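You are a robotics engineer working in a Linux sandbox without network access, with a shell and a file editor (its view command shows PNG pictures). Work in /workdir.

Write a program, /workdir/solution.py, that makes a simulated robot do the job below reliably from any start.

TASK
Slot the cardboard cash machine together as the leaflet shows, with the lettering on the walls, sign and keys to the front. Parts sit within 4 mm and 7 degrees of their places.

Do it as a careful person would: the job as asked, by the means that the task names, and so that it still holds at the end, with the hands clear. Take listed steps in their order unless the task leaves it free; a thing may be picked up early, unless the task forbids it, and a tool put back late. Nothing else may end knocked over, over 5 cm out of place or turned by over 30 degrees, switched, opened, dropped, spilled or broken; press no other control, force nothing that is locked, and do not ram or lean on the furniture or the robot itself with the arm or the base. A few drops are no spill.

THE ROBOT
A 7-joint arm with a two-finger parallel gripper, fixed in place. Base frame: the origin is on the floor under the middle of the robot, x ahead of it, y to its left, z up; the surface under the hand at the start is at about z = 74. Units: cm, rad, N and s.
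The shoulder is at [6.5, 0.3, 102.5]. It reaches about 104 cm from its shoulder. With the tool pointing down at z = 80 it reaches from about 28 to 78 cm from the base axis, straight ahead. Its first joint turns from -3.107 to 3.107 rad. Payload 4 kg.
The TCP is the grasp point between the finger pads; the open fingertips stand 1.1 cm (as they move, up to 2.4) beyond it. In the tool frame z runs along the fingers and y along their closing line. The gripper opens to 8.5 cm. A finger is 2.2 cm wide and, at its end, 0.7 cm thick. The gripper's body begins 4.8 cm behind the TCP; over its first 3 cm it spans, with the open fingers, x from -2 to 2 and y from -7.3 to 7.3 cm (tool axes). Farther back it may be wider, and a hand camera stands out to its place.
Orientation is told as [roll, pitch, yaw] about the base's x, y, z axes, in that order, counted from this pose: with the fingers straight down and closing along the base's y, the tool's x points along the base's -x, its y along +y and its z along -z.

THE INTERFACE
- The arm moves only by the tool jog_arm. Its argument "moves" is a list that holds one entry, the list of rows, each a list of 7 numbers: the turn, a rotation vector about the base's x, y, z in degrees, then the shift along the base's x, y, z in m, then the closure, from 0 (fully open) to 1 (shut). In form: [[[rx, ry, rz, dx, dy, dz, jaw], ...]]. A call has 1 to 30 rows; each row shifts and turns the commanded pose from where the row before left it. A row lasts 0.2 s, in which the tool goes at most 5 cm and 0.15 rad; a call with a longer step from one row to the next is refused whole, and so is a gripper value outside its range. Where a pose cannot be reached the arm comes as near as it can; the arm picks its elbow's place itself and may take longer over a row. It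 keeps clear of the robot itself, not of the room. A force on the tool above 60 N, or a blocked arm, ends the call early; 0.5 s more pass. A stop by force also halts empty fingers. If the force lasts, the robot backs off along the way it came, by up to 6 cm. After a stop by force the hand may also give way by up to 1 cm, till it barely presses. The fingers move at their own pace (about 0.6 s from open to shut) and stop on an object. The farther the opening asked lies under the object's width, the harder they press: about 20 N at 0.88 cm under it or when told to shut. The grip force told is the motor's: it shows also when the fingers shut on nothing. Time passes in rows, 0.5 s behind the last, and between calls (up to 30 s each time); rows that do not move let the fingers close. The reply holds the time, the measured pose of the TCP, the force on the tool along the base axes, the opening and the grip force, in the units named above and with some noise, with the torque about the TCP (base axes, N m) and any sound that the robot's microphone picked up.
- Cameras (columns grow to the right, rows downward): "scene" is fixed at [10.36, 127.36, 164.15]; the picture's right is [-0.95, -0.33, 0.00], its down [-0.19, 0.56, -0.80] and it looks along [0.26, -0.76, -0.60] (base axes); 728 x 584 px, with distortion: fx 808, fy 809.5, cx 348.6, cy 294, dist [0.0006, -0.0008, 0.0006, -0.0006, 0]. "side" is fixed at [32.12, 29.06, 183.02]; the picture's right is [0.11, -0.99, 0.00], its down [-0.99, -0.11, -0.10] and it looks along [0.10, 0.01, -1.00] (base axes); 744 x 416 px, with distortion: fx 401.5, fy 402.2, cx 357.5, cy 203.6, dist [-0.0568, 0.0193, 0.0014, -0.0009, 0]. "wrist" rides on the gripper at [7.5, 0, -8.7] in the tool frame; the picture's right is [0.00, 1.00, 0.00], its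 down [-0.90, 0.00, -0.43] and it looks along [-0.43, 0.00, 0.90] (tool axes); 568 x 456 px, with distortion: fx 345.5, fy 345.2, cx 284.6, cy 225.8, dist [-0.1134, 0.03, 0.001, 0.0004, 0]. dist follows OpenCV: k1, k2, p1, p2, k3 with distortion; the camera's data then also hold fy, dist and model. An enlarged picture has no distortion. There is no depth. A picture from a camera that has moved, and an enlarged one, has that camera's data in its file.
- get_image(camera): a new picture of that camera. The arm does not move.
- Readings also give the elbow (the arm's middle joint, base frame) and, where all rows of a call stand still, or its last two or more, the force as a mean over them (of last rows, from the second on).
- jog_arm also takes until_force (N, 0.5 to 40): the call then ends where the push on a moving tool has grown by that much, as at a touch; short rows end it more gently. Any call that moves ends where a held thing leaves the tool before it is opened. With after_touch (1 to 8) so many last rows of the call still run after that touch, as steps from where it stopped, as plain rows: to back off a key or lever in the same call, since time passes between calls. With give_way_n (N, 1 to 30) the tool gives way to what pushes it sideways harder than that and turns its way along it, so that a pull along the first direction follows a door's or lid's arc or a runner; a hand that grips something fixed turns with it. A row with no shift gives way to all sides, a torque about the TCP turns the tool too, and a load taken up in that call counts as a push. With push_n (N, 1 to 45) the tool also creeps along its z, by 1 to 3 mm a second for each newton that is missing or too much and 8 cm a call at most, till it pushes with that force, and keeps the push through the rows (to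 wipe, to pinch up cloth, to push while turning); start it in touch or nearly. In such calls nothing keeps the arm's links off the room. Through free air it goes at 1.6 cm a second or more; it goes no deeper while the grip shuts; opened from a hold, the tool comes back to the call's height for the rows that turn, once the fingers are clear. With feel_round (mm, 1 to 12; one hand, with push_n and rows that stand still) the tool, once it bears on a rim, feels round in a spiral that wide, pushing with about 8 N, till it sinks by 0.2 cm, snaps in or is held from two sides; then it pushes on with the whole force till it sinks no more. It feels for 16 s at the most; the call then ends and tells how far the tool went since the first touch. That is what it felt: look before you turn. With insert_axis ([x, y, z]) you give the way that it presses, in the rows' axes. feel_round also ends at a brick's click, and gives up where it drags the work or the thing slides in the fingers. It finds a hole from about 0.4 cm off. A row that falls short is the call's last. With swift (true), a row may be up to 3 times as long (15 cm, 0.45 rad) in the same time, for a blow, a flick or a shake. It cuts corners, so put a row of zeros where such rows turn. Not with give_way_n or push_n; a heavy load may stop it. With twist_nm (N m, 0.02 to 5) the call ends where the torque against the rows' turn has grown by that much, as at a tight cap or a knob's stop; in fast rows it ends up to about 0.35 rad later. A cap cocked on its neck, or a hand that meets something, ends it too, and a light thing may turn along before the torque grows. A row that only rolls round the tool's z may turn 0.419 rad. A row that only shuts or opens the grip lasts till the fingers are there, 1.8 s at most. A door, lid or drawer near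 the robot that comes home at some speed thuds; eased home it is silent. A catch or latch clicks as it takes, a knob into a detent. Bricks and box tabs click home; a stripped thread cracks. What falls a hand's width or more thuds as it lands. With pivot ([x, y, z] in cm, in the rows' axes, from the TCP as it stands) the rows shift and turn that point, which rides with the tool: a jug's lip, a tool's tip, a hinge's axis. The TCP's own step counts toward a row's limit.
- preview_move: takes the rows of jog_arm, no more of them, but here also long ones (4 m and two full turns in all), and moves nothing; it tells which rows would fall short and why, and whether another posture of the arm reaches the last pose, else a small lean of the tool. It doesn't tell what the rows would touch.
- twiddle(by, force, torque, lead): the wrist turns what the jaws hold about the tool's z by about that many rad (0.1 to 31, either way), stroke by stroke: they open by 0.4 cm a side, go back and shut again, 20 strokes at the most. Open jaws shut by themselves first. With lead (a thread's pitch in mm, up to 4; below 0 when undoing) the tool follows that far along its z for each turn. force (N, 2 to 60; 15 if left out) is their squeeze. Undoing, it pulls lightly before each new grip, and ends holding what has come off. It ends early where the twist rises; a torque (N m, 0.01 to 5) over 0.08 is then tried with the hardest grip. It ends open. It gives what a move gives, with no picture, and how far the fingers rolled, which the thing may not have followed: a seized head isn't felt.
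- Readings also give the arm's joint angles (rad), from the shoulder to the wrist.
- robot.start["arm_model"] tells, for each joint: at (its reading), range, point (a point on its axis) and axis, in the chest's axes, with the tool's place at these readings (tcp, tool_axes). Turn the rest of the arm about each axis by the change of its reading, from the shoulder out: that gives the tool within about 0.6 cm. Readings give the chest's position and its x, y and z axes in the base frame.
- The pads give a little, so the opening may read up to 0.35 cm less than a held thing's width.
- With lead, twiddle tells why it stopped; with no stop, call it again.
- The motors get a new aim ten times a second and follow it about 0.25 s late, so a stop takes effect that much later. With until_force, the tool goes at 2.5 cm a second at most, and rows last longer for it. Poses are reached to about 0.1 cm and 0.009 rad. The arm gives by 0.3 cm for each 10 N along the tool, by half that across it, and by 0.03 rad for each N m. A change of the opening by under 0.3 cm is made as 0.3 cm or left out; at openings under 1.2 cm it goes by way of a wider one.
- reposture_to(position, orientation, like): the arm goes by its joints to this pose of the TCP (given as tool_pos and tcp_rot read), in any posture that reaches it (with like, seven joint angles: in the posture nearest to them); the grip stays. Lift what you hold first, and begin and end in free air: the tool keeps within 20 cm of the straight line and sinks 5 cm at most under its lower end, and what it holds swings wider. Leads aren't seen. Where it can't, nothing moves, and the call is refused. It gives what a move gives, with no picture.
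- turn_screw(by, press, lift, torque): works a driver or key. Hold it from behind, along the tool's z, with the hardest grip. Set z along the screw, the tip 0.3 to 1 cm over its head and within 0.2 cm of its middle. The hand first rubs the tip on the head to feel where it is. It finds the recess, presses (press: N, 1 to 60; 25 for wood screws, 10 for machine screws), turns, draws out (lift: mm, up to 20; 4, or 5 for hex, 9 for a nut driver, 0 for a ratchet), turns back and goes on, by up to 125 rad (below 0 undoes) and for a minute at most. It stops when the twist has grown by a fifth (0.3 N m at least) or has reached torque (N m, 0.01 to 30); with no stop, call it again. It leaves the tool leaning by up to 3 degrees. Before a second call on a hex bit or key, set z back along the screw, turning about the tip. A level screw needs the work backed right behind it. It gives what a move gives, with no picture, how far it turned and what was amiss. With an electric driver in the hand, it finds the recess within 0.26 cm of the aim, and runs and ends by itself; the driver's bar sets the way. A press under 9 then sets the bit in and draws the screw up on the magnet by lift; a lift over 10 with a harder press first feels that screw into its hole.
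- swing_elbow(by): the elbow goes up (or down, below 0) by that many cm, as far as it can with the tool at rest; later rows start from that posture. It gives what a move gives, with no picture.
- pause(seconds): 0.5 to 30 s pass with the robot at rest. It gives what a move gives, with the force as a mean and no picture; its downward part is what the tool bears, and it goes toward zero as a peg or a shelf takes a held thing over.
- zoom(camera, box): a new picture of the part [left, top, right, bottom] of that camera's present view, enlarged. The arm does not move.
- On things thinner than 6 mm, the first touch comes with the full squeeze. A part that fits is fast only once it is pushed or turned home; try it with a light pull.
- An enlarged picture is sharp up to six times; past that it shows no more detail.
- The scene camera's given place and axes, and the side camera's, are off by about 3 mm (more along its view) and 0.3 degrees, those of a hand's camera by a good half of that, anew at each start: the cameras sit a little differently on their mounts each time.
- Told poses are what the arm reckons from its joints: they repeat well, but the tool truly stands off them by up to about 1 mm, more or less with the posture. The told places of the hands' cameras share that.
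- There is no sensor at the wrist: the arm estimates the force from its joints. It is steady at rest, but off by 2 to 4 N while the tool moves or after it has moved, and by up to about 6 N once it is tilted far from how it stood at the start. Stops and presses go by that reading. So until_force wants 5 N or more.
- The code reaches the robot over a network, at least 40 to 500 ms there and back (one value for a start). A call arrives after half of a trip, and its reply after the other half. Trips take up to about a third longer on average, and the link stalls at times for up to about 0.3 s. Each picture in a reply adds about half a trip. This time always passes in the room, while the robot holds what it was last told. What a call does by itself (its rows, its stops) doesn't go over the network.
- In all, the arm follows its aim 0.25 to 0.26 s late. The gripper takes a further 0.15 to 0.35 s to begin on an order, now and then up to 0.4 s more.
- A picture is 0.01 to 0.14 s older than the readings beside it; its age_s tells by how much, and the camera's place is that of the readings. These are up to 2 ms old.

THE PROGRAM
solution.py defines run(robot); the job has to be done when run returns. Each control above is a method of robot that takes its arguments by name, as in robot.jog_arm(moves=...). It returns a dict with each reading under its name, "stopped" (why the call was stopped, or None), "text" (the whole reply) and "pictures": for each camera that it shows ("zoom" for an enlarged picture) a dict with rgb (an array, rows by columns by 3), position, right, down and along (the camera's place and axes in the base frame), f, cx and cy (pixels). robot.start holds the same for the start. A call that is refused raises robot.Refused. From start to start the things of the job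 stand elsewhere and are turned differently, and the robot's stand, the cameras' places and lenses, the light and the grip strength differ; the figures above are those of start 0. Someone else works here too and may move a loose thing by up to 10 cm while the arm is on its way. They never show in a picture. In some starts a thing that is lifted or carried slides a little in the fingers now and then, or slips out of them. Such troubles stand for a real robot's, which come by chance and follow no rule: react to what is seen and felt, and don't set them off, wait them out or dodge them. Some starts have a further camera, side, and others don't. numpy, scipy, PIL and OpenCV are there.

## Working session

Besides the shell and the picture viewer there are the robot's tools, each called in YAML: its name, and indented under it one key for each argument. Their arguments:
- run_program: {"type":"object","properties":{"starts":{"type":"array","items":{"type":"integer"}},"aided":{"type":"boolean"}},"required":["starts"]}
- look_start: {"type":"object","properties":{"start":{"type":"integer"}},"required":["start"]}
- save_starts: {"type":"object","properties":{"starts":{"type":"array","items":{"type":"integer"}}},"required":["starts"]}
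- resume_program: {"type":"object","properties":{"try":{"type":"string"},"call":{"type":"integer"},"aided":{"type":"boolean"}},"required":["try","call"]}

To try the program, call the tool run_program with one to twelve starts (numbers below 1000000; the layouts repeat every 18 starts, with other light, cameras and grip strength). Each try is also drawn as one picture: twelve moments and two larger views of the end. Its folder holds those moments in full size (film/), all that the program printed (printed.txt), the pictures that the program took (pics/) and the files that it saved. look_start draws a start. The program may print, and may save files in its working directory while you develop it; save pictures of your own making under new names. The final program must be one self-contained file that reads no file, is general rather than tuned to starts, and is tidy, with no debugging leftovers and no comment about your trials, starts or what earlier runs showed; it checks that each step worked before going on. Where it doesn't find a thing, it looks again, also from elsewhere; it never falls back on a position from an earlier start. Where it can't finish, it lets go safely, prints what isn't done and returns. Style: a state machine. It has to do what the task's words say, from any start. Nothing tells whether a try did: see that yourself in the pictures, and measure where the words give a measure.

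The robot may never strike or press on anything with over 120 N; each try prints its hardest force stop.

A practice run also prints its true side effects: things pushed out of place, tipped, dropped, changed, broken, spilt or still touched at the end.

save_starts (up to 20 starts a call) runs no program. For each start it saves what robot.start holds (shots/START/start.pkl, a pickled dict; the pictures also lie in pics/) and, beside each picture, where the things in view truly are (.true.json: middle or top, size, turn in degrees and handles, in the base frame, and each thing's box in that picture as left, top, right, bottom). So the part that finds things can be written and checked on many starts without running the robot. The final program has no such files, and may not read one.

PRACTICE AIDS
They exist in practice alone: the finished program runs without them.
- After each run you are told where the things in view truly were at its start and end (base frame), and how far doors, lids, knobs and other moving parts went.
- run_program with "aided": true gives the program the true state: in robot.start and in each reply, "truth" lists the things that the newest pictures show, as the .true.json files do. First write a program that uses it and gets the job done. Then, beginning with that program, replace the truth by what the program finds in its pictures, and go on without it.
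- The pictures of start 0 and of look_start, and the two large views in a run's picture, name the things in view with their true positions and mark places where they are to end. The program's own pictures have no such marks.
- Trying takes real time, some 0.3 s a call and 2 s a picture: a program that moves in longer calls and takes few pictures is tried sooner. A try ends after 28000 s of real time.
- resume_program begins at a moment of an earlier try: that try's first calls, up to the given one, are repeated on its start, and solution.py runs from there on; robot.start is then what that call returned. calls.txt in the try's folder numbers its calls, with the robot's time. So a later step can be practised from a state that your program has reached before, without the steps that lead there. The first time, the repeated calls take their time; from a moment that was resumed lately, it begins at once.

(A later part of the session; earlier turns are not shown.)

run_program:
  starts: [0,1,3,7,8,10,11,12,13,14,16,17]

```text
start 0: the program ran to its end; ended at 29 s after 24 calls; force stops 0; side effects: none; picture: runs/011_start0/film.png
truly, at the start (base frame, cm): yellow motor middle [34.4, 25.8, 75.7], turned 2.0 degrees; red battery middle [34.0, -4.7, 77.2], turned -123.0 degrees; card sleeve middle [34.4, 4.8, 77.5], turned 61.0 degrees; white receipt roll middle [34.0, 9.9, 76.3], turned -178.0 degrees; roller bearer middle [40.0, 58.5, 77.4], turned 0.0 degrees; roller bearer middle [40.0, 54.3, 77.4], turned 0.0 degrees; note roller middle [37.0, 46.5, 76.3], turned 0.0 degrees; note roller middle [42.0, 46.5, 76.3], turned 0.0 degrees; play money bundle middle [36.6, 33.0, 75.4], turned 117.0 degrees; side wall middle [43.0, 67.5, 82.9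], turned 0.0 degrees; side wall middle [43.0, 63.0, 82.9], turned 0.0 degrees; front wall middle [55.0, 0.0, 77.8], turned -90.0 degrees; back wall middle [65.0, 0.0, 81.8], turned -90.0 degrees; screen panel middle [60.0, 0.0, 78.8], turned -90.0 degrees; deck panel middle [60.8, 57.5, 77.0], turned -90.0 degrees; key block middle [33.3, 18.5, 75.4], turned -102.0 degrees
truly, at the end (base frame, cm): yellow motor middle [34.4, 25.8, 75.7], turned 2.0 degrees; red battery middle [34.0, -4.7, 77.2], turned -123.0 degrees; card sleeve middle [34.4, 4.8, 77.5], turned 61.0 degrees; white receipt roll middle [34.0, 9.9, 76.3], turned -178.0 degrees; roller bearer middle [40.0, 58.5, 77.4], turned 0.0 degrees; roller bearer middle [40.0, 54.3, 77.4], turned 0.0 degrees; note roller middle [37.0, 46.5, 76.3], turned 0.0 degrees; note roller middle [42.0, 46.5, 76.3], turned 0.0 degrees; play money bundle middle [36.6, 33.0, 75.4], turned 117.0 degrees; side wall middle [43.0, 67.5, 82.9], turned 0.0 degrees; side wall middle [43.0, 63.0, 82.9], turned 0.0 degrees; front wall middle [55.0, 0.0, 77.8], turned -90.0 degrees; back wall middle [65.0, 0.0, 81.8], turned -90.0 degrees; screen panel middle [60.0, 0.0, 78.8], turned -90.0 degrees; deck panel middle [60.8, 57.5, 77.0], turned -90.0 degrees; key block middle [33.3, 18.5, 75.4], turned -102.0 degrees
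     fit group [0] [-0.026 -1.01   0.181  0.058 -0.062  0.301] 0.94 700 sd [0.06 0.12 0.11]
     fit group [0] [-0.038  0.113  0.107  0.085 -0.121  0.013] 0.95 700 sd [0.06 0.12 0.12]
     fit group [0] [-0.079 -1.006  0.181  0.058 -0.062 -2.698] 0.94 700 sd [0.06 0.12 0.11]
     fit group [0] [-0.038  0.113  0.107  0.084 -0.122  0.012] 0.95 700 sd [0.06 0.12 0.12]
     fit group [0] [-0.131 -0.996  0.183  0.06  -0.065 -5.694] 0.94 700 sd [0.06 0.12 0.11]
     fit group [0] [-0.039  0.11   0.107  0.082 -0.122  0.008] 0.95 700 sd [0.06 0.12 0.12]
     fit group [0] [ 0.023 -1.006  0.186  0.06  -0.059  3.303] 0.94 700 sd [0.06 0.12 0.11]
     fit group [0] [-0.036  0.111  0.104  0.085 -0.122  0.01 ] 0.95 700 sd [0.06 0.12 0.12]
   1 rep  t 9.5 [50.23, 13.97, 106.53] [0.003, -0.004, -3.131] F [-1.7, -0.6, 1.4] w 8.51 0.0 q [0.3, 0.4, 0.1, 1.3, -0.0, 1.4, -0.3] 9s 
   3 jog 15 t 13.2 [55.97, 28.18, 94.09] [-0.002, 0.002, -1.567] F [-1.5, -0.1, 1.4] w 8.51 0.0 q [0.4, 0.7, -0.3, 1.2, 0.2, 1.3, 0.9] 3s 
     fit BASE [4] [-1.04   0.123  0.382 -0.342  0.146 -0.283] 0.95 500 sd [0.01 0.01 0.02]
   6 jog 25 t 19.0 [55.75, 30.11, 93.94] [-0.002, 0.002, 1.572] F [-0.9, -0.4, 0.4] w 8.51 0.1 q [0.8, 0.8, 0.5, 1.1, -0.3, 1.3, -1.9] 5s 
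     fit BASE [7] [-0.814 -0.57   0.43  -0.013 -0.006 -0.233] 0.91 500 sd [0.01 0.01 0.02]
   9 jog 13 t 22.4 [55.01, 29.1, 94.05] [-0.003, -0.002, -3.129] F [-1.3, -0.9, 1.6] w 8.51 0.1 q [0.6, 0.7, 0.1, 1.2, -0.1, 1.3, -0.5] 3s 
     fit BASE [10] [-0.569 -0.116  0.401 -0.24  -0.115 -0.252] 0.95 500 sd [0.01 0.01 0.02]
     fit PADS [11] [ 0.306 -0.205 -0.409  0.034  0.079 -0.192] 0.89 128 sd [0.03 0.02 0.02]
     fit PADS [12] [ 0.35  -0.117 -0.455  0.044 -0.072 -0.   ] 0.73 128 sd [0.03 0.02 0.02]
   14 jog 6 t 24.7 [36.98, 35.02, 96.04] [0.002, 0.007, 3.138] F [-0.5, -1.1, 1.1] w 8.51 0.0 q [0.9, 0.4, 0.1, 1.6, -0.0, 1.1, -0.8] 2s 
   17 jog 7 t 27.0 [37.01, 13.96, 96.06] [-0.003, -0.005, 3.14] F [-1.0, 0.2, 0.6] w 8.51 0.0 q [0.5, 0.2, 0.1, 2.0, -0.0, 1.0, -0.4] 2s 
   20 jog 6 t 28.9 [36.92, -7.03, 95.98] [0.005, -0.003, -3.142] F [-1.1, -0.5, 0.6] w 8.51 0.0 q [0.1, 0.1, 0.4, 2.0, -0.0, 1.0, 0.3] 2s 
K [55.013 28.874 76.552 -0.016 -0.002 -0.027] mount [ 0.139  0.121  0.559  0.018 -0.035  0.071] 51.25218081474304

start 1: the program ran to its end; ended at 29 s after 23 calls; force stops 0; side effects: none; picture: runs/011_start1/film.png
truly, at the start (base frame, cm): yellow motor middle [37.4, 16.1, 75.7], turned 36.0 degrees; red battery middle [41.9, -16.4, 74.8], turned 25.0 degrees; card sleeve middle [39.5, 2.5, 77.5], turned -90.0 degrees; white receipt roll middle [36.6, 7.9, 76.3], turned 62.0 degrees; roller bearer middle [40.0, 58.5, 77.4], turned 0.0 degrees; roller bearer middle [40.0, 54.3, 77.4], turned 0.0 degrees; note roller middle [37.0, 46.5, 76.3], turned 0.0 degrees; note roller middle [42.0, 46.5, 76.3], turned 0.0 degrees; play money bundle middle [36.8, 36.2, 75.4], turned -88.0 degrees; side wall middle [43.0, 67.5, 82.9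], turned 0.0 degrees; side wall middle [43.0, 63.0, 82.9], turned 0.0 degrees; front wall middle [55.0, 0.0, 77.8], turned -90.0 degrees; back wall middle [65.0, 0.0, 81.8], turned -90.0 degrees; screen panel middle [60.0, 0.0, 78.8], turned -90.0 degrees; deck panel middle [60.8, 57.5, 77.0], turned -90.0 degrees; key block middle [35.2, 26.3, 75.4], turned 167.0 degrees
truly, at the end (base frame, cm): yellow motor middle [37.4, 16.1, 75.7], turned 36.0 degrees; red battery middle [41.9, -16.4, 74.8], turned 25.0 degrees; card sleeve middle [39.5, 2.5, 77.5], turned -90.0 degrees; white receipt roll middle [36.6, 7.9, 76.3], turned 62.0 degrees; roller bearer middle [40.0, 58.5, 77.4], turned 0.0 degrees; roller bearer middle [40.0, 54.3, 77.4], turned 0.0 degrees; note roller middle [37.0, 46.5, 76.3], turned 0.0 degrees; note roller middle [42.0, 46.5, 76.3], turned 0.0 degrees; play money bundle middle [36.8, 36.2, 75.4], turned -88.0 degrees; side wall middle [43.0, 67.5, 82.9], turned 0.0 degrees; side wall middle [43.0, 63.0, 82.9], turned 0.0 degrees; front wall middle [55.0, 0.0, 77.8], turned -90.0 degrees; back wall middle [65.0, 0.0, 81.8], turned -90.0 degrees; screen panel middle [60.0, 0.0, 78.8], turned -90.0 degrees; deck panel middle [60.8, 57.5, 77.0], turned -90.0 degrees; key block middle [35.2, 26.3, 75.4], turned 167.0 degrees
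     fit group [0] [ 0.449  0.503  0.237  0.057 -0.042 -0.226] 0.9 700 sd [0.05 0.06 0.08]
     fit group [0] [-0.001 -0.009  0.035  0.052 -0.136  0.018] 0.9 700 sd [0.06 0.07 0.09]
     fit group [0] [ 0.426  0.53   0.238  0.057 -0.04   2.78 ] 0.9 700 sd [0.05 0.06 0.08]
     fit group [0] [-0.008 -0.015  0.033  0.048 -0.135  0.004] 0.9 700 sd [0.06 0.07 0.09]
     fit group [0] [ 0.48   0.482  0.235  0.059 -0.042 -3.212] 0.9 700 sd [0.05 0.06 0.08]
     fit group [0] [-0.009 -0.016  0.038  0.045 -0.131  0.003] 0.9 700 sd [0.06 0.07 0.08]
     fit group [0] [ 0.288  1.53   0.247  0.055 -0.038  5.777] 0.9 700 sd [0.05 0.06 0.08]
     fit group [0] [-0.003 -0.001  0.028  0.047 -0.13   0.011] 0.9 700 sd [0.06 0.07 0.09]
   2 jog 14 t 5.0 [55.52, 28.55, 93.97] [-0.002, 0.0, -1.572] F [0.0, 0.4, 1.2] w 8.51 0.0 q [0.7, 0.7, 0.3, 1.2, -0.2, 1.3, 1.2] 4s 
     fit BASE [3] [-0.461 -0.503  0.464 -0.224 -0.18   0.153] 0.99 500 sd [0.01 0.01 0.02]
   5 jog 25 t 11.7 [55.27, 30.64, 93.98] [-0.002, 0.003, 1.56] F [0.5, -0.5, 1.4] w 8.51 0.1 q [1.0, 0.9, 1.0, 1.2, -0.7, 1.5, -1.7] 5s 
     fit BASE [6] [-0.45  -0.625  0.443 -0.124 -0.152  0.188] 0.9 481 sd [0.01 0.01 0.02]
   8 jog 13 t 16.1 [54.55, 29.41, 93.96] [-0.004, 0.0, 3.14] F [0.4, 1.2, 0.9] w 8.51 0.0 q [0.9, 0.8, 0.7, 1.2, -0.5, 1.3, -0.2] 3s 
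     fit BASE [9] [-0.391 -0.517  0.453 -0.187 -0.31   0.227] 0.99 500 sd [0.01 0.01 0.02]
     fit PADS [10] [ 0.1   -0.136 -0.301  0.141  0.04   0.06 ] 0.85 128 sd [0.03 0.02 0.02]
     fit PADS [11] [ 0.156 -0.068 -0.349  0.048  0.039  0.091] 0.78 128 sd [0.03 0.02 0.02]
   13 jog 6 t 20.3 [37.05, 35.09, 96.2] [0.0, 0.0, 3.141] F [-0.3, -0.2, 0.8] w 8.51 0.1 q [1.3, 0.5, 0.8, 1.6, -0.4, 1.2, -0.5] 2s 
   16 jog 7 t 23.5 [37.03, 14.05, 96.14] [-0.005, 0.0, -3.14] F [1.3, -0.6, 1.5] w 8.51 0.0 q [1.2, 0.2, 0.9, 2.0, -0.2, 1.0, -0.2] 2s 
   19 jog 7 t 26.7 [37.06, -6.99, 96.19] [-0.005, 0.0, -3.138] F [0.3, 0.8, 0.2] w 8.51 0.0 q [0.7, 0.2, 1.1, 2.0, -0.2, 1.0, 0.5] 2s 
K [54.97  28.939 76.716 -0.017 -0.016  0.032] mount [ 0.054 -0.034  0.351  0.032  0.005 -0.06 ] 44.15724802017212

start 3: the program ran to its end; ended at 24 s after 23 calls; force stops 0; side effects: none; picture: runs/011_start3/film.png
truly, at the start (base frame, cm): yellow motor middle [32.8, -1.0, 75.6], turned -131.0 degrees; red battery middle [39.8, -3.9, 77.2], turned 39.0 degrees; card sleeve middle [35.5, -13.9, 77.5], turned -146.0 degrees; white receipt roll middle [36.8, 15.9, 76.3], turned -84.0 degrees; roller bearer middle [40.0, 53.5, 77.4], turned 0.0 degrees; roller bearer middle [40.0, 49.3, 77.4], turned 0.0 degrees; note roller middle [37.0, 41.5, 76.3], turned 0.0 degrees; note roller middle [42.0, 41.5, 76.3], turned 0.0 degrees; play money bundle middle [38.7, 29.5, 75.4], turned 0.0 degrees; side wall middle [43.0, 62.5, 82.9], turned 0.0 degrees; side wall middle [43.0, 58.0, 82.9], turned 0.0 degrees; front wall middle [55.0, -5.0, 77.8], turned -90.0 degrees; back wall middle [65.0, -5.0, 81.8], turned -90.0 degrees; screen panel middle [60.0, -5.0, 78.8], turned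 -90.0 degrees; deck panel middle [60.8, 52.5, 77.0], turned -90.0 degrees; key block middle [37.2, 20.9, 75.4], turned 2.0 degrees
truly, at the end (base frame, cm): yellow motor middle [32.8, -1.0, 75.6], turned -131.0 degrees; red battery middle [39.8, -3.9, 77.2], turned 39.0 degrees; card sleeve middle [35.5, -13.9, 77.5], turned -146.0 degrees; white receipt roll middle [36.8, 15.9, 76.3], turned -84.0 degrees; roller bearer middle [40.0, 53.5, 77.4], turned 0.0 degrees; roller bearer middle [40.0, 49.3, 77.4], turned 0.0 degrees; note roller middle [37.0, 41.5, 76.3], turned 0.0 degrees; note roller middle [42.0, 41.5, 76.3], turned 0.0 degrees; play money bundle middle [38.7, 29.5, 75.4], turned 0.0 degrees; side wall middle [43.0, 62.5, 82.9], turned 0.0 degrees; side wall middle [43.0, 58.0, 82.9], turned 0.0 degrees; front wall middle [55.0, -5.0, 77.8], turned -90.0 degrees; back wall middle [65.0, -5.0, 81.8], turned -90.0 degrees; screen panel middle [60.0, -5.0, 78.8], turned -90.0 degrees; deck panel middle [60.8, 52.5, 77.0], turned -90.0 degrees; key block middle [37.2, 20.9, 75.4], turned 2.0 degrees
     fit group [0] [ 0.274  0.101  0.293  0.013 -0.038 -0.153] 0.96 700 sd [0.04 0.06 0.08]
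     fit group [0] [-0.    -0.029  0.039 -0.027 -0.122 -0.035] 0.95 700 sd [0.04 0.07 0.09]
     fit group [0] [ 0.278  0.091  0.292  0.014 -0.035 -3.149] 0.96 700 sd [0.04 0.06 0.08]
     fit group [0] [ 0.001 -0.032  0.039 -0.028 -0.124 -0.038] 0.95 700 sd [0.04 0.07 0.09]
     fit group [0] [ 0.259  0.097  0.306  0.008 -0.042  2.829] 0.94 700 sd [0.04 0.06 0.08]
     fit group [0] [-0.016 -0.043  0.062 -0.005 -0.088 -0.02 ] 0.94 700 sd [0.04 0.07 0.09]
     fit group [0] [ 0.273  0.06   0.307  0.008 -0.043 -6.164] 0.95 700 sd [0.04 0.06 0.08]
     fit group [0] [-0.017 -0.047  0.059 -0.007 -0.087 -0.027] 0.94 700 sd [0.04 0.07 0.09]
   2 jog 16 t 5.2 [55.22, 22.98, 94.03] [0.0, -0.002, -1.576] F [-1.2, -3.3, -0.3] w 8.51 0.2 q [0.3, 0.6, -0.2, 1.3, 0.1, 1.2, 1.0] 4s 
     fit BASE [3] [-0.467 -0.035 -0.082 -0.109 -0.015 -0.018] 0.93 500 sd [0.01 0.01 0.02]
   5 jog 25 t 11.3 [55.42, 25.18, 94.03] [0.001, -0.003, 1.566] F [0.2, -1.0, 0.1] w 8.51 0.0 q [0.8, 0.7, 0.6, 1.3, -0.4, 1.3, -1.8] 5s 
     fit BASE [6] [-0.181  0.162 -0.026  0.244 -0.024  0.002] 0.92 484 sd [0.01 0.01 0.02]
   8 jog 13 t 15.1 [54.29, 23.93, 93.9] [0.001, 0.0, 3.138] F [0.0, 0.1, -0.9] w 8.51 0.1 q [0.6, 0.6, 0.2, 1.3, -0.1, 1.2, -0.4] 3s 
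     fit BASE [9] [-0.431  0.205 -0.045 -0.041 -0.07   0.056] 0.99 500 sd [0.01 0.01 0.02]
     fit PADS [10] [ 0.009 -0.112  0.068 -0.126 -0.105  0.125] 0.84 128 sd [0.03 0.02 0.03]
     fit PADS [11] [ 0.027 -0.053  0.048 -0.182 -0.132  0.116] 0.77 128 sd [0.03 0.02 0.03]
   13 jog 6 t 18.1 [36.97, 30.11, 96.04] [0.003, 0.002, 3.138] F [-0.8, -1.0, -0.5] w 8.51 0.1 q [0.9, 0.4, 0.2, 1.7, -0.1, 1.1, -0.7] 2s 
   16 jog 7 t 20.6 [37.01, 9.04, 96.06] [0.005, 0.0, 3.138] F [0.3, -0.6, -1.3] w 8.51 0.1 q [0.5, 0.1, 0.3, 2.0, -0.0, 1.0, -0.2] 2s 
   19 jog 6 t 23.0 [37.07, -11.97, 96.08] [0.005, -0.002, 3.14] F [-0.3, -0.7, -0.3] w 8.51 0.0 q [0.1, 0.2, 0.5, 2.0, -0.1, 1.0, 0.5] 2s 
K [54.922 24.15  76.597  0.005 -0.008 -0.035] mount [ 0.084  0.063 -0.048  0.179  0.048 -0.127] 39.57064604759216

start 7: the program ran to its end; ended at 27 s after 24 calls; force stops 0; side effects: none; picture: runs/011_start7/film.png
truly, at the start (base frame, cm): yellow motor middle [43.3, 1.2, 75.7], turned 22.0 degrees; red battery middle [39.8, -5.8, 77.2], turned -126.0 degrees; card sleeve middle [41.1, -18.7, 77.5], turned 95.0 degrees; white receipt roll middle [35.8, 8.5, 75.1], turned -88.0 degrees; roller bearer middle [45.0, 48.5, 77.4], turned 0.0 degrees; roller bearer middle [45.0, 44.3, 77.4], turned 0.0 degrees; note roller middle [42.0, 36.5, 76.3], turned 0.0 degrees; note roller middle [47.0, 36.5, 76.3], turned 0.0 degrees; play money bundle middle [40.7, 25.7, 75.4], turned 15.0 degrees; side wall middle [48.0, 57.5, 82.9], turned 0.0 degrees; side wall middle [48.0, 53.0, 82.9], turned 0.0 degrees; front wall middle [60.0, -10.0, 77.8], turned -90.0 degrees; back wall middle [70.0, -10.0, 81.8], turned -90.0 degrees; screen panel middle [65.0, -10.0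, 78.8], turned -90.0 degrees; deck panel middle [65.8, 47.5, 77.0], turned -90.0 degrees; key block middle [40.6, 14.1, 75.4], turned 93.0 degrees
truly, at the end (base frame, cm): yellow motor middle [43.3, 1.2, 75.7], turned 22.0 degrees; red battery middle [39.8, -5.8, 77.2], turned -126.0 degrees; card sleeve middle [41.1, -18.7, 77.5], turned 95.0 degrees; white receipt roll middle [35.8, 8.5, 75.1], turned -88.0 degrees; roller bearer middle [45.0, 48.5, 77.4], turned 0.0 degrees; roller bearer middle [45.0, 44.3, 77.4], turned 0.0 degrees; note roller middle [42.0, 36.5, 76.3], turned 0.0 degrees; note roller middle [47.0, 36.5, 76.3], turned 0.0 degrees; play money bundle middle [40.7, 25.7, 75.4], turned 15.0 degrees; side wall middle [48.0, 57.5, 82.9], turned 0.0 degrees; side wall middle [48.0, 53.0, 82.9], turned 0.0 degrees; front wall middle [60.0, -10.0, 77.8], turned -90.0 degrees; back wall middle [70.0, -10.0, 81.8], turned -90.0 degrees; screen panel middle [65.0, -10.0, 78.8], turned -90.0 degrees; deck panel middle [65.8, 47.5, 77.0], turned -90.0 degrees; key block middle [40.6, 14.1, 75.4], turned 93.0 degrees
     fit group [0] [ 1.058 -0.267 -0.333  0.156 -0.018  0.172] 0.96 700 sd [0.07 0.05 0.11]
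     fit group [0] [ 0.061  0.01  -0.108  0.203 -0.084  0.049] 0.96 700 sd [0.07 0.06 0.13]
     fit group [0] [ 0.99  -1.318 -0.328  0.159 -0.018 -2.832] 0.96 700 sd [0.07 0.05 0.11]
     fit group [0] [ 0.059  0.008 -0.11   0.202 -0.085  0.054] 0.96 700 sd [0.07 0.06 0.13]
     fit group [0] [ 1.072 -0.212 -0.336  0.156 -0.016  3.173] 0.96 700 sd [0.07 0.05 0.11]
     fit group [0] [ 0.061  0.009 -0.108  0.201 -0.084  0.046] 0.96 700 sd [0.07 0.06 0.13]
     fit group [0] [-0.076 -1.264 -0.332  0.156 -0.025 -5.822] 0.96 700 sd [0.07 0.05 0.11]
     fit group [0] [ 0.062  0.008 -0.108  0.203 -0.084  0.045] 0.96 700 sd [0.07 0.06 0.13]
   2 jog 30 t 7.8 [58.41, 13.71, 99.12] [0.0, 0.0, -2.236] F [-1.0, -0.3, 0.7] w 8.51 0.1 q [0.1, 0.6, -0.2, 1.2, 0.1, 1.3, 0.6] 6s 
   3 jog 7 t 9.8 [60.09, 18.75, 93.97] [0.0, 0.0, -1.571] F [-1.8, -1.1, 1.2] w 8.51 0.0 q [0.1, 0.7, -0.4, 1.2, 0.3, 1.3, 1.1] 3s 
     fit BASE [4] [ 0.021 -0.613 -0.085 -0.282 -0.14  -0.166] 0.99 500 sd [0.01 0.01 0.02]
   6 jog 25 t 15.7 [60.39, 20.71, 94.04] [-0.002, 0.0, 1.581] F [0.1, 1.0, 0.2] w 8.51 0.0 q [0.5, 0.7, 0.4, 1.1, -0.3, 1.3, -1.8] 6s 
     fit BASE [7] [-0.434 -0.626 -0.089  0.07   0.207 -0.132] 0.91 493 sd [0.01 0.01 0.02]
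   9 jog 13 t 19.1 [58.97, 19.74, 93.96] [0.0, 0.002, -3.138] F [-1.0, 0.3, 0.6] w 8.51 0.1 q [0.4, 0.7, -0.0, 1.2, 0.0, 1.2, -0.4] 3s 
     fit BASE [10] [-0.201 -0.867 -0.071 -0.228  0.081 -0.133] 0.99 500 sd [0.01 0.01 0.02]
     fit PADS [11] [ 0.042  0.272  0.133  0.08  -0.001 -0.026] 0.84 128 sd [0.03 0.02 0.03]
     fit PADS [12] [ 0.074  0.342  0.104  0.008 -0.03  -0.03 ] 0.69 128 sd [0.03 0.02 0.03]
   14 jog 6 t 21.6 [41.95, 25.08, 96.08] [-0.007, 0.003, -3.14] F [0.6, -0.2, 0.2] w 8.51 0.1 q [0.6, 0.4, -0.0, 1.7, 0.0, 1.1, -0.6] 2s 
   17 jog 7 t 23.9 [42.08, 4.09, 96.16] [-0.009, 0.002, -3.141] F [-1.1, 0.8, 2.1] w 8.51 0.0 q [0.2, 0.2, 0.1, 1.9, -0.0, 1.0, -0.1] 2s 
   20 jog 6 t 25.9 [41.97, -16.95, 96.08] [0.0, 0.0, 3.138] F [0.4, 2.0, 1.7] w 8.51 0.3 q [-0.3, 0.3, 0.2, 1.8, -0.1, 1.1, 0.5] 2s 
K [59.909 19.143 76.621 -0.014  0.001  0.041] mount [-0.303  0.121 -0.071  0.126  0.02   0.038] 45.459518909454346

start 8: the program ran to its end; ended at 24 s after 23 calls; force stops 0; side effects: none; picture: runs/011_start8/film.png
truly, at the start (base frame, cm): yellow motor middle [39.5, 17.5, 75.7], turned 0.0 degrees; red battery middle [38.5, 12.5, 77.2], turned -90.0 degrees; card sleeve middle [39.0, -4.1, 77.5], turned 130.0 degrees; white receipt roll middle [30.2, 14.6, 75.1], turned 96.0 degrees; roller bearer middle [40.0, 63.5, 77.4], turned 0.0 degrees; roller bearer middle [40.0, 59.3, 77.4], turned 0.0 degrees; note roller middle [37.0, 51.5, 76.3], turned 0.0 degrees; note roller middle [42.0, 51.5, 76.3], turned 0.0 degrees; play money bundle middle [37.5, 32.1, 75.4], turned -93.0 degrees; side wall middle [43.0, 72.5, 82.9], turned 0.0 degrees; side wall middle [43.0, 68.0, 82.9], turned 0.0 degrees; front wall middle [55.0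, 5.0, 77.8], turned -90.0 degrees; back wall middle [65.0, 5.0, 81.8], turned -90.0 degrees; screen panel middle [60.0, 5.0, 78.8], turned -90.0 degrees; deck panel middle [60.8, 62.5, 77.0], turned -90.0 degrees; key block middle [36.4, 24.8, 75.4], turned -80.0 degrees
truly, at the end (base frame, cm): yellow motor middle [39.5, 17.5, 75.7], turned 0.0 degrees; red battery middle [38.5, 12.5, 77.2], turned -90.0 degrees; card sleeve middle [39.0, -4.1, 77.5], turned 130.0 degrees; white receipt roll middle [30.2, 14.6, 75.1], turned 96.0 degrees; roller bearer middle [40.0, 63.5, 77.4], turned 0.0 degrees; roller bearer middle [40.0, 59.3, 77.4], turned 0.0 degrees; note roller middle [37.0, 51.5, 76.3], turned 0.0 degrees; note roller middle [42.0, 51.5, 76.3], turned 0.0 degrees; play money bundle middle [37.5, 32.1, 75.4], turned -93.0 degrees; side wall middle [43.0, 72.5, 82.9], turned 0.0 degrees; side wall middle [43.0, 68.0, 82.9], turned 0.0 degrees; front wall middle [55.0, 5.0, 77.8], turned -90.0 degrees; back wall middle [65.0, 5.0, 81.8], turned -90.0 degrees; screen panel middle [60.0, 5.0, 78.8], turned -90.0 degrees; deck panel middle [60.8, 62.5, 77.0], turned -90.0 degrees; key block middle [36.4, 24.8, 75.4], turned -80.0 degrees
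     fit group [0] [ 0.068 -1.038  0.017  0.034 -0.036  0.163] 0.92 700 sd [0.03 0.06 0.1 ]
     fit group [0] [-0.     0.014  0.009  0.051 -0.088 -0.001] 0.93 700 sd [0.03 0.07 0.11]
     fit group [0] [ 0.114 -1.018  0.035  0.033 -0.031  3.162] 0.93 700 sd [0.03 0.06 0.1 ]
     fit group [0] [ 0.004 -0.004 -0.013  0.056 -0.096 -0.007] 0.92 700 sd [0.03 0.07 0.11]
     fit group [0] [ 0.016 -1.034  0.02   0.028 -0.033 -2.823] 0.91 700 sd [0.03 0.06 0.1 ]
     fit group [0] [-0.017  0.054  0.06   0.058 -0.084  0.01 ] 0.92 700 sd [0.03 0.07 0.11]
     fit group [0] [ 0.164 -1.012  0.029  0.03  -0.018  6.163] 0.92 700 sd [0.03 0.06 0.1 ]
     fit group [0] [ 0.005  0.01   0.022  0.023 -0.061  0.   ] 0.92 700 sd [0.03 0.07 0.11]
   2 jog 14 t 4.7 [55.02, 32.91, 94.1] [0.0, -0.002, -1.565] F [-1.5, 0.0, 0.8] w 8.53 0.1 q [0.5, 0.8, -0.1, 1.1, 0.1, 1.3, 0.9] 3s 
     fit BASE [3] [-0.102  0.065  0.078 -0.411  0.066 -0.286] 0.92 489 sd [0.01 0.01 0.02]
   5 jog 25 t 10.9 [55.19, 35.1, 93.94] [0.002, 0.002, 1.564] F [2.0, -0.2, 0.4] w 8.53 0.1 q [0.9, 0.8, 0.6, 1.0, -0.5, 1.4, -1.9] 8s 
     fit BASE [6] [-0.079  0.187  0.124  0.043 -0.179 -0.259] 0.98 486 sd [0.01 0.01 0.02]
   8 jog 13 t 14.7 [54.03, 33.9, 93.99] [-0.004, -0.002, -3.136] F [0.7, -0.4, -0.9] w 8.53 0.0 q [0.7, 0.7, 0.3, 1.1, -0.2, 1.3, -0.5] 3s 
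     fit BASE [9] [-0.144  0.11   0.117 -0.101 -0.067 -0.246] 0.98 500 sd [0.01 0.01 0.02]
     fit PADS [10] [-0.031  0.087 -0.082  0.183 -0.003  0.017] 0.84 128 sd [0.03 0.02 0.03]
     fit PADS [11] [ 0.036  0.159 -0.142  0.09  -0.073  0.078] 0.71 128 sd [0.03 0.02 0.03]
   13 jog 6 t 17.8 [37.03, 39.98, 96.01] [0.004, 0.005, -3.141] F [-0.7, -0.3, 0.0] w 8.53 0.2 q [1.1, 0.5, 0.3, 1.4, -0.1, 1.2, -0.8] 3s 
   16 jog 6 t 20.3 [37.05, 19.0, 96.11] [-0.005, 0.0, 3.142] F [-1.4, 0.1, -1.3] w 8.53 0.1 q [0.8, 0.2, 0.3, 1.9, -0.1, 1.0, -0.4] 2s 
   19 jog 6 t 22.7 [36.9, -1.96, 96.0] [-0.005, 0.0, -3.141] F [-0.2, 1.4, -0.4] w 8.53 0.0 q [0.4, 0.1, 0.5, 2.1, -0.1, 1.0, 0.2] 3s 
K [54.967 34.125 76.581 -0.019 -0.007 -0.051] mount [-0.164 -0.029  0.11   0.126  0.216  0.039] 46.708503007888794

start 10: the program ran to its end; ended at 29 s after 23 calls; force stops 0; side effects: none; picture: runs/011_start10/film.png
truly, at the start (base frame, cm): yellow motor middle [42.1, 16.0, 75.3], turned 88.0 degrees; red battery middle [45.0, -6.9, 77.2], turned 159.0 degrees; card sleeve middle [50.7, 0.5, 77.5], turned -76.0 degrees; white receipt roll middle [49.3, 17.6, 76.3], turned -90.0 degrees; roller bearer middle [50.0, 58.5, 77.4], turned 0.0 degrees; roller bearer middle [50.0, 54.3, 77.4], turned 0.0 degrees; note roller middle [47.0, 46.5, 76.3], turned 0.0 degrees; note roller middle [52.0, 46.5, 76.3], turned 0.0 degrees; play money bundle middle [52.0, 36.9, 75.4], turned 0.0 degrees; side wall middle [53.0, 67.5, 82.9], turned 0.0 degrees; side wall middle [53.0, 63.0, 82.9], turned 0.0 degrees; front wall middle [65.0, 0.0, 77.8], turned -90.0 degrees; back wall middle [75.0, 0.0, 81.8], turned -90.0 degrees; screen panel middle [70.0, 0.0, 78.8],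 turned -90.0 degrees; deck panel middle [70.8, 57.5, 77.0], turned -90.0 degrees; key block middle [44.7, 6.7, 75.4], turned -37.0 degrees
truly, at the end (base frame, cm): yellow motor middle [42.1, 16.0, 75.3], turned 88.0 degrees; red battery middle [45.0, -6.9, 77.2], turned 159.0 degrees; card sleeve middle [50.7, 0.5, 77.5], turned -76.0 degrees; white receipt roll middle [49.3, 17.6, 76.3], turned -90.0 degrees; roller bearer middle [50.0, 58.5, 77.4], turned 0.0 degrees; roller bearer middle [50.0, 54.3, 77.4], turned 0.0 degrees; note roller middle [47.0, 46.5, 76.3], turned 0.0 degrees; note roller middle [52.0, 46.5, 76.3], turned 0.0 degrees; play money bundle middle [52.0, 36.9, 75.4], turned 0.0 degrees; side wall middle [53.0, 67.5, 82.9], turned 0.0 degrees; side wall middle [53.0, 63.0, 82.9], turned 0.0 degrees; front wall middle [65.0, 0.0, 77.8], turned -90.0 degrees; back wall middle [75.0, 0.0, 81.8], turned -90.0 degrees; screen panel middle [70.0, 0.0, 78.8], turned -90.0 degrees; deck panel middle [70.8, 57.5, 77.0], turned -90.0 degrees; key block middle [44.7, 6.7, 75.4], turned -37.0 degrees
     fit group [0] [ 0.794  0.689 -0.334 -0.097 -0.034  0.037] 0.95 700 sd [0.05 0.05 0.08]
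     fit group [0] [-0.006 -0.     0.004 -0.095 -0.069 -0.061] 0.96 700 sd [0.05 0.05 0.08]
     fit group [0] [ 0.829  0.646 -0.33  -0.094 -0.039 -2.964] 0.95 700 sd [0.05 0.05 0.08]
     fit group [0] [-0.003  0.005 -0.005 -0.1   -0.068 -0.058] 0.96 700 sd [0.05 0.05 0.08]
     fit group [0] [ 0.755  0.728 -0.329 -0.097 -0.038  3.031] 0.95 700 sd [0.05 0.05 0.08]
     fit group [0] [-0.001  0.004 -0.002 -0.092 -0.081 -0.057] 0.96 700 sd [0.05 0.05 0.08]
     fit group [0] [ 0.864  0.603 -0.332 -0.091 -0.036 -5.96 ] 0.95 700 sd [0.05 0.05 0.08]
     fit group [0] [-0.004  0.004 -0.005 -0.099 -0.066 -0.059] 0.96 700 sd [0.05 0.05 0.08]
   2 jog 15 t 5.2 [64.75, 27.92, 94.01] [0.0, 0.0, -1.573] F [0.6, -0.3, -0.4] w 8.53 0.0 q [0.6, 0.9, 0.4, 0.7, -0.3, 1.5, 1.3] 4s 
     fit BASE [3] [ 0.178  0.089 -0.127 -0.313 -0.036 -0.249] 0.94 493 sd [0.01 0.01 0.02]
   5 jog 25 t 11.8 [64.55, 29.28, 94.01] [-0.002, 0.0, 1.574] F [0.0, -0.4, 1.0] w 8.53 0.0 q [0.7, 1.0, 0.9, 0.7, -0.7, 1.6, -1.7] 5s 
     fit BASE [6] [ 0.476  0.485 -0.107  0.06  -0.107 -0.209] 0.97 500 sd [0.01 0.01 0.02]
   8 jog 13 t 16.1 [63.84, 28.82, 94.07] [0.003, -0.003, 3.14] F [0.6, -0.4, 0.2] w 8.53 0.0 q [0.7, 1.0, 0.7, 0.8, -0.5, 1.5, -0.2] 3s 
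     fit BASE [9] [ 0.119  0.426 -0.119 -0.028  0.049 -0.197] 0.98 500 sd [0.01 0.01 0.02]
     fit PADS [10] [-0.33  -0.181  0.148  0.127 -0.112  0.11 ] 0.86 128 sd [0.03 0.02 0.03]
     fit PADS [11] [-0.254 -0.112  0.071  0.004 -0.079  0.103] 0.8 128 sd [0.03 0.02 0.02]
   13 jog 6 t 20.2 [47.16, 35.04, 96.13] [0.0, 0.009, 3.135] F [0.7, -0.1, 0.9] w 8.53 0.1 q [1.1, 0.7, 0.7, 1.3, -0.4, 1.3, -0.4] 2s 
   16 jog 7 t 23.1 [46.97, 14.07, 96.02] [-0.004, 0.004, -3.138] F [0.4, 0.3, 1.8] w 8.53 0.0 q [0.9, 0.4, 0.8, 1.7, -0.3, 1.1, -0.0] 2s 
   19 jog 7 t 26.9 [47.05, -6.92, 96.08] [0.002, -0.002, 3.138] F [0.4, 0.3, 1.6] w 8.53 0.0 q [0.4, 0.4, 0.8, 1.8, -0.3, 1.1, 0.5] 3s 
K [65.133 28.981 76.579 -0.009 -0.002 -0.108] mount [ 0.091 -0.181 -0.193  0.026  0.123 -0.093] 44.14834260940552

start 11: the program ran to its end; ended at 23 s after 23 calls; force stops 0; side effects: none; picture: runs/011_start11/film.png
truly, at the start (base frame, cm): yellow motor middle [38.1, -5.0, 75.7], turned 59.0 degrees; red battery middle [41.8, 23.9, 77.2], turned 10.0 degrees; card sleeve middle [48.1, -8.0, 77.3], turned -3.0 degrees; white receipt roll middle [37.2, 7.2, 75.5], turned -6.0 degrees; roller bearer middle [45.0, 63.5, 77.4], turned 0.0 degrees; roller bearer middle [45.0, 59.3, 77.4], turned 0.0 degrees; note roller middle [42.0, 51.5, 76.3], turned 0.0 degrees; note roller middle [47.0, 51.5, 76.3], turned 0.0 degrees; play money bundle middle [43.4, 41.1, 75.4], turned 171.0 degrees; side wall middle [48.0, 72.5, 82.9], turned 0.0 degrees; side wall middle [48.0, 68.0, 82.9], turned 0.0 degrees; front wall middle [60.0, 5.0, 77.8], turned -90.0 degrees; back wall middle [70.0, 5.0, 81.8], turned -90.0 degrees; screen panel middle [65.0, 5.0, 78.8], turned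 -90.0 degrees; deck panel middle [65.8, 62.5, 77.0], turned -90.0 degrees; key block middle [44.0, 29.5, 75.4], turned -90.0 degrees
truly, at the end (base frame, cm): yellow motor middle [38.1, -5.0, 75.7], turned 59.0 degrees; red battery middle [41.8, 23.9, 77.2], turned 10.0 degrees; card sleeve middle [48.1, -8.0, 77.3], turned -3.0 degrees; white receipt roll middle [37.2, 7.2, 75.5], turned -6.0 degrees; roller bearer middle [45.0, 63.5, 77.4], turned 0.0 degrees; roller bearer middle [45.0, 59.3, 77.4], turned 0.0 degrees; note roller middle [42.0, 51.5, 76.3], turned 0.0 degrees; note roller middle [47.0, 51.5, 76.3], turned 0.0 degrees; play money bundle middle [43.4, 41.1, 75.4], turned 171.0 degrees; side wall middle [48.0, 72.5, 82.9], turned 0.0 degrees; side wall middle [48.0, 68.0, 82.9], turned 0.0 degrees; front wall middle [60.0, 5.0, 77.8], turned -90.0 degrees; back wall middle [70.0, 5.0, 81.8], turned -90.0 degrees; screen panel middle [65.0, 5.0, 78.8], turned -90.0 degrees; deck panel middle [65.8, 62.5, 77.0], turned -90.0 degrees; key block middle [44.0, 29.5, 75.4], turned -90.0 degrees
     fit group [0] [-0.188 -0.091  0.557 -0.08  -0.041  0.195] 0.95 700 sd [0.05 0.07 0.09]
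     fit group [0] [-0.075  0.13   0.173  0.031 -0.074  0.032] 0.95 700 sd [0.05 0.08 0.1 ]
     fit group [0] [-0.242 -1.086  0.552 -0.081 -0.04  -2.806] 0.95 700 sd [0.05 0.07 0.09]
     fit group [0] [-0.078  0.135  0.177  0.03  -0.074  0.032] 0.95 700 sd [0.05 0.08 0.1 ]
     fit group [0] [-0.193 -0.086  0.57  -0.073 -0.04   3.197] 0.95 700 sd [0.05 0.07 0.09]
     fit group [0] [-0.068  0.118  0.165  0.029 -0.075  0.031] 0.95 700 sd [0.05 0.08 0.1 ]
     fit group [0] [ 0.684 -1.151  0.575 -0.074 -0.036 -5.803] 0.95 700 sd [0.05 0.07 0.09]
     fit group [0] [-0.067  0.117  0.161  0.028 -0.074  0.031] 0.95 700 sd [0.05 0.08 0.1 ]
   2 jog 16 t 5.0 [59.74, 33.09, 94.1] [-0.002, 0.002, -1.566] F [0.0, -1.6, 1.4] w 8.53 0.1 q [0.5, 0.9, -0.1, 0.9, 0.1, 1.4, 1.0] 4s 
     fit BASE [3] [ 0.164 -0.072  0.152 -0.404 -0.03  -0.119] 0.98 481 sd [0.01 0.01 0.02]
   5 jog 25 t 10.9 [59.95, 35.0, 93.96] [0.0, -0.005, 1.576] F [1.0, -0.1, -1.4] w 8.53 0.0 q [0.8, 0.9, 0.5, 0.8, -0.4, 1.5, -1.9] 6s 
     fit BASE [6] [ 0.232  0.256  0.183  0.107  0.003 -0.107] 0.97 486 sd [0.01 0.01 0.02]
   8 jog 13 t 14.6 [58.62, 33.87, 94.03] [-0.002, 0.007, -3.136] F [1.2, 0.5, -0.2] w 8.53 0.0 q [0.7, 0.8, 0.2, 0.9, -0.2, 1.4, -0.5] 3s 
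     fit BASE [9] [ 0.047  0.117  0.156 -0.146  0.025 -0.098] 0.98 500 sd [0.01 0.01 0.02]
     fit PADS [10] [-0.116  0.059 -0.218  0.068 -0.074 -0.036] 0.84 122 sd [0.03 0.02 0.03]
     fit PADS [11] [-0.076  0.11  -0.238 -0.058 -0.125 -0.118] 0.75 124 sd [0.03 0.02 0.03]
   13 jog 6 t 17.4 [41.89, 40.08, 96.01] [0.002, -0.003, -3.138] F [2.4, 0.0, -0.6] w 8.53 0.1 q [1.0, 0.6, 0.2, 1.3, -0.1, 1.3, -0.7] 2s 
   16 jog 7 t 19.8 [42.1, 18.97, 96.03] [-0.002, -0.004, -3.138] F [0.9, 1.1, 0.4] w 8.53 0.1 q [0.7, 0.3, 0.3, 1.8, -0.1, 1.1, -0.4] 2s 
   19 jog 6 t 21.9 [42.03, -1.99, 96.04] [-0.002, 0.004, 3.139] F [0.8, 0.6, -0.7] w 8.53 0.1 q [0.3, 0.2, 0.4, 1.9, -0.1, 1.0, 0.2] 2s 
K [59.931 34.162 76.531 -0.016 -0.004  0.066] mount [-0.079 -0.158  0.162  0.164  0.064  0.082] 45.30299210548401

start 12: the program ran to its end; ended at 36 s after 24 calls; force stops 0; side effects: none; picture: runs/011_start12/film.png
truly, at the start (base frame, cm): yellow motor middle [37.7, 5.9, 75.7], turned 166.0 degrees; red battery middle [33.7, -12.1, 77.2], turned -139.0 degrees; card sleeve middle [38.8, -17.8, 77.5], turned 108.0 degrees; white receipt roll middle [39.9, 25.2, 76.3], turned -39.0 degrees; roller bearer middle [40.0, 48.5, 77.4], turned 0.0 degrees; roller bearer middle [40.0, 44.3, 77.4], turned 0.0 degrees; note roller middle [37.0, 36.5, 76.3], turned 0.0 degrees; note roller middle [42.0, 36.5, 76.3], turned 0.0 degrees; play money bundle middle [33.0, 23.7, 75.3], turned -2.0 degrees; side wall middle [43.0, 57.5, 82.9], turned 0.0 degrees; side wall middle [43.0, 53.0, 82.9], turned 0.0 degrees; front wall middle [55.0, -10.0, 77.8], turned -90.0 degrees; back wall middle [65.0, -10.0, 81.8], turned -90.0 degrees; screen panel middle [60.0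, -10.0, 78.8], turned -90.0 degrees; deck panel middle [60.8, 47.5, 77.0], turned -90.0 degrees; key block middle [34.7, -7.1, 75.4], turned 180.0 degrees
truly, at the end (base frame, cm): yellow motor middle [37.7, 5.9, 75.7], turned 166.0 degrees; red battery middle [33.7, -12.1, 77.2], turned -139.0 degrees; card sleeve middle [38.8, -17.8, 77.5], turned 108.0 degrees; white receipt roll middle [39.9, 25.2, 76.3], turned -39.0 degrees; roller bearer middle [40.0, 48.5, 77.4], turned 0.0 degrees; roller bearer middle [40.0, 44.3, 77.4], turned 0.0 degrees; note roller middle [37.0, 36.5, 76.3], turned 0.0 degrees; note roller middle [42.0, 36.5, 76.3], turned 0.0 degrees; play money bundle middle [33.0, 23.7, 75.3], turned -2.0 degrees; side wall middle [43.0, 57.5, 82.9], turned 0.0 degrees; side wall middle [43.0, 53.0, 82.9], turned 0.0 degrees; front wall middle [55.0, -10.0, 77.8], turned -90.0 degrees; back wall middle [65.0, -10.0, 81.8], turned -90.0 degrees; screen panel middle [60.0, -10.0, 78.8], turned -90.0 degrees; deck panel middle [60.8, 47.5, 77.0], turned -90.0 degrees; key block middle [34.7, -7.1, 75.4], turned 180.0 degrees
     fit group [0] [ 0.633 -0.83   0.412 -0.091 -0.006  0.404] 0.95 700 sd [0.07 0.1  0.12]
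     fit group [0] [-0.068  0.068  0.132 -0.048  0.009  0.003] 0.95 700 sd [0.08 0.11 0.13]
     fit group [0] [-0.404 -0.813  0.408 -0.091 -0.009 -2.588] 0.94 700 sd [0.07 0.1  0.12]
     fit group [0] [-0.075  0.072  0.136 -0.046  0.012 -0.004] 0.95 700 sd [0.08 0.11 0.13]
     fit group [0] [ 0.684 -0.814  0.396 -0.089 -0.001  3.41 ] 0.95 700 sd [0.07 0.1  0.12]
     fit group [0] [-0.071  0.08   0.141 -0.052  0.006 -0.004] 0.95 700 sd [0.08 0.11 0.13]
     fit group [0] [ 0.546 -0.89   0.416 -0.088 -0.003 -5.588] 0.94 700 sd [0.07 0.1  0.12]
     fit group [0] [-0.075  0.07   0.132 -0.046  0.01  -0.002] 0.95 700 sd [0.08 0.11 0.13]
   1 rep  t 9.4 [48.97, 4.24, 106.6] [0.0, -0.002, -3.135] F [-0.2, -1.0, 0.1] w 8.51 0.1 q [0.1, 0.3, -0.0, 1.4, 0.0, 1.4, -0.1] 9s 
   3 jog 16 t 13.7 [54.5, 18.4, 94.05] [0.0, 0.002, -1.566] F [-0.3, -0.3, 0.5] w 8.51 0.0 q [0.2, 0.6, -0.3, 1.4, 0.2, 1.2, 1.1] 4s 
     fit BASE [4] [ 0.839 -0.61  -0.391 -0.482 -0.245 -0.58 ] 0.99 500 sd [0.01 0.01 0.02]
   6 jog 25 t 20.1 [54.49, 19.84, 93.97] [0.004, -0.002, 1.58] F [0.6, -0.3, 0.0] w 8.51 0.1 q [0.6, 0.6, 0.4, 1.4, -0.3, 1.2, -1.7] 5s 
     fit BASE [7] [ 0.43   0.137 -0.33   0.077 -0.09  -0.561] 0.98 500 sd [0.01 0.01 0.02]
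   9 jog 13 t 24.1 [53.51, 19.3, 94.02] [-0.002, -0.002, -3.136] F [-0.5, 0.0, -0.2] w 8.51 0.2 q [0.4, 0.6, 0.0, 1.4, -0.0, 1.1, -0.4] 3s 
     fit BASE [10] [ 0.264 -0.443 -0.379 -0.227 -0.033 -0.548] 0.99 500 sd [0.01 0.01 0.02]
     fit PADS [11] [-0.534  0.238  0.333 -0.05  -0.16   0.098] 0.83 128 sd [0.03 0.02 0.03]
     fit PADS [12] [-0.488  0.304  0.282 -0.084 -0.162  0.04 ] 0.76 128 sd [0.03 0.02 0.03]
   14 jog 6 t 27.8 [37.09, 25.05, 95.96] [-0.004, 0.0, -3.138] F [2.4, -2.2, -0.2] w 8.51 0.1 q [0.7, 0.3, -0.0, 1.8, 0.0, 1.0, -0.7] 2s 
   17 jog 7 t 31.3 [37.19, 4.06, 96.06] [0.005, -0.005, 3.14] F [1.0, -1.6, -0.5] w 8.51 0.1 q [0.3, 0.1, 0.1, 2.0, -0.0, 1.0, -0.1] 3s 
   20 jog 7 t 34.3 [37.09, -16.97, 96.03] [0.002, 0.0, 3.14] F [0.9, 0.3, 0.8] w 8.51 0.1 q [-0.2, 0.2, 0.4, 1.9, -0.1, 1.0, 0.6] 2s 
K [55.233 19.044 76.524 -0.012 -0.007 -0.048] mount [-0.283 -0.278 -0.453  0.024  0.048 -0.093] 52.274505376815796

start 13: the program ran to its end; ended at 26 s after 23 calls; force stops 0; side effects: none; picture: runs/011_start13/film.png
truly, at the start (base frame, cm): yellow motor middle [49.3, -13.4, 75.7], turned 1.0 degrees; red battery middle [47.6, 23.5, 77.2], turned 117.0 degrees; card sleeve middle [49.5, -2.5, 77.5], turned -90.0 degrees; white receipt roll middle [40.6, 38.9, 75.1], turned 83.0 degrees; roller bearer middle [50.0, 53.5, 77.4], turned 0.0 degrees; roller bearer middle [50.0, 49.3, 77.4], turned 0.0 degrees; note roller middle [47.0, 41.5, 76.3], turned 0.0 degrees; note roller middle [52.0, 41.5, 76.3], turned 0.0 degrees; play money bundle middle [47.0, 29.6, 75.4], turned -78.0 degrees; side wall middle [53.0, 62.5, 82.9], turned 0.0 degrees; side wall middle [53.0, 58.0, 82.9], turned 0.0 degrees; front wall middle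 [65.0, -5.0, 77.8], turned -90.0 degrees; back wall middle [75.0, -5.0, 81.8], turned -90.0 degrees; screen panel middle [70.0, -5.0, 78.8], turned -90.0 degrees; deck panel middle [70.8, 52.5, 77.0], turned -90.0 degrees; key block middle [46.1, 14.7, 75.4], turned 163.0 degrees
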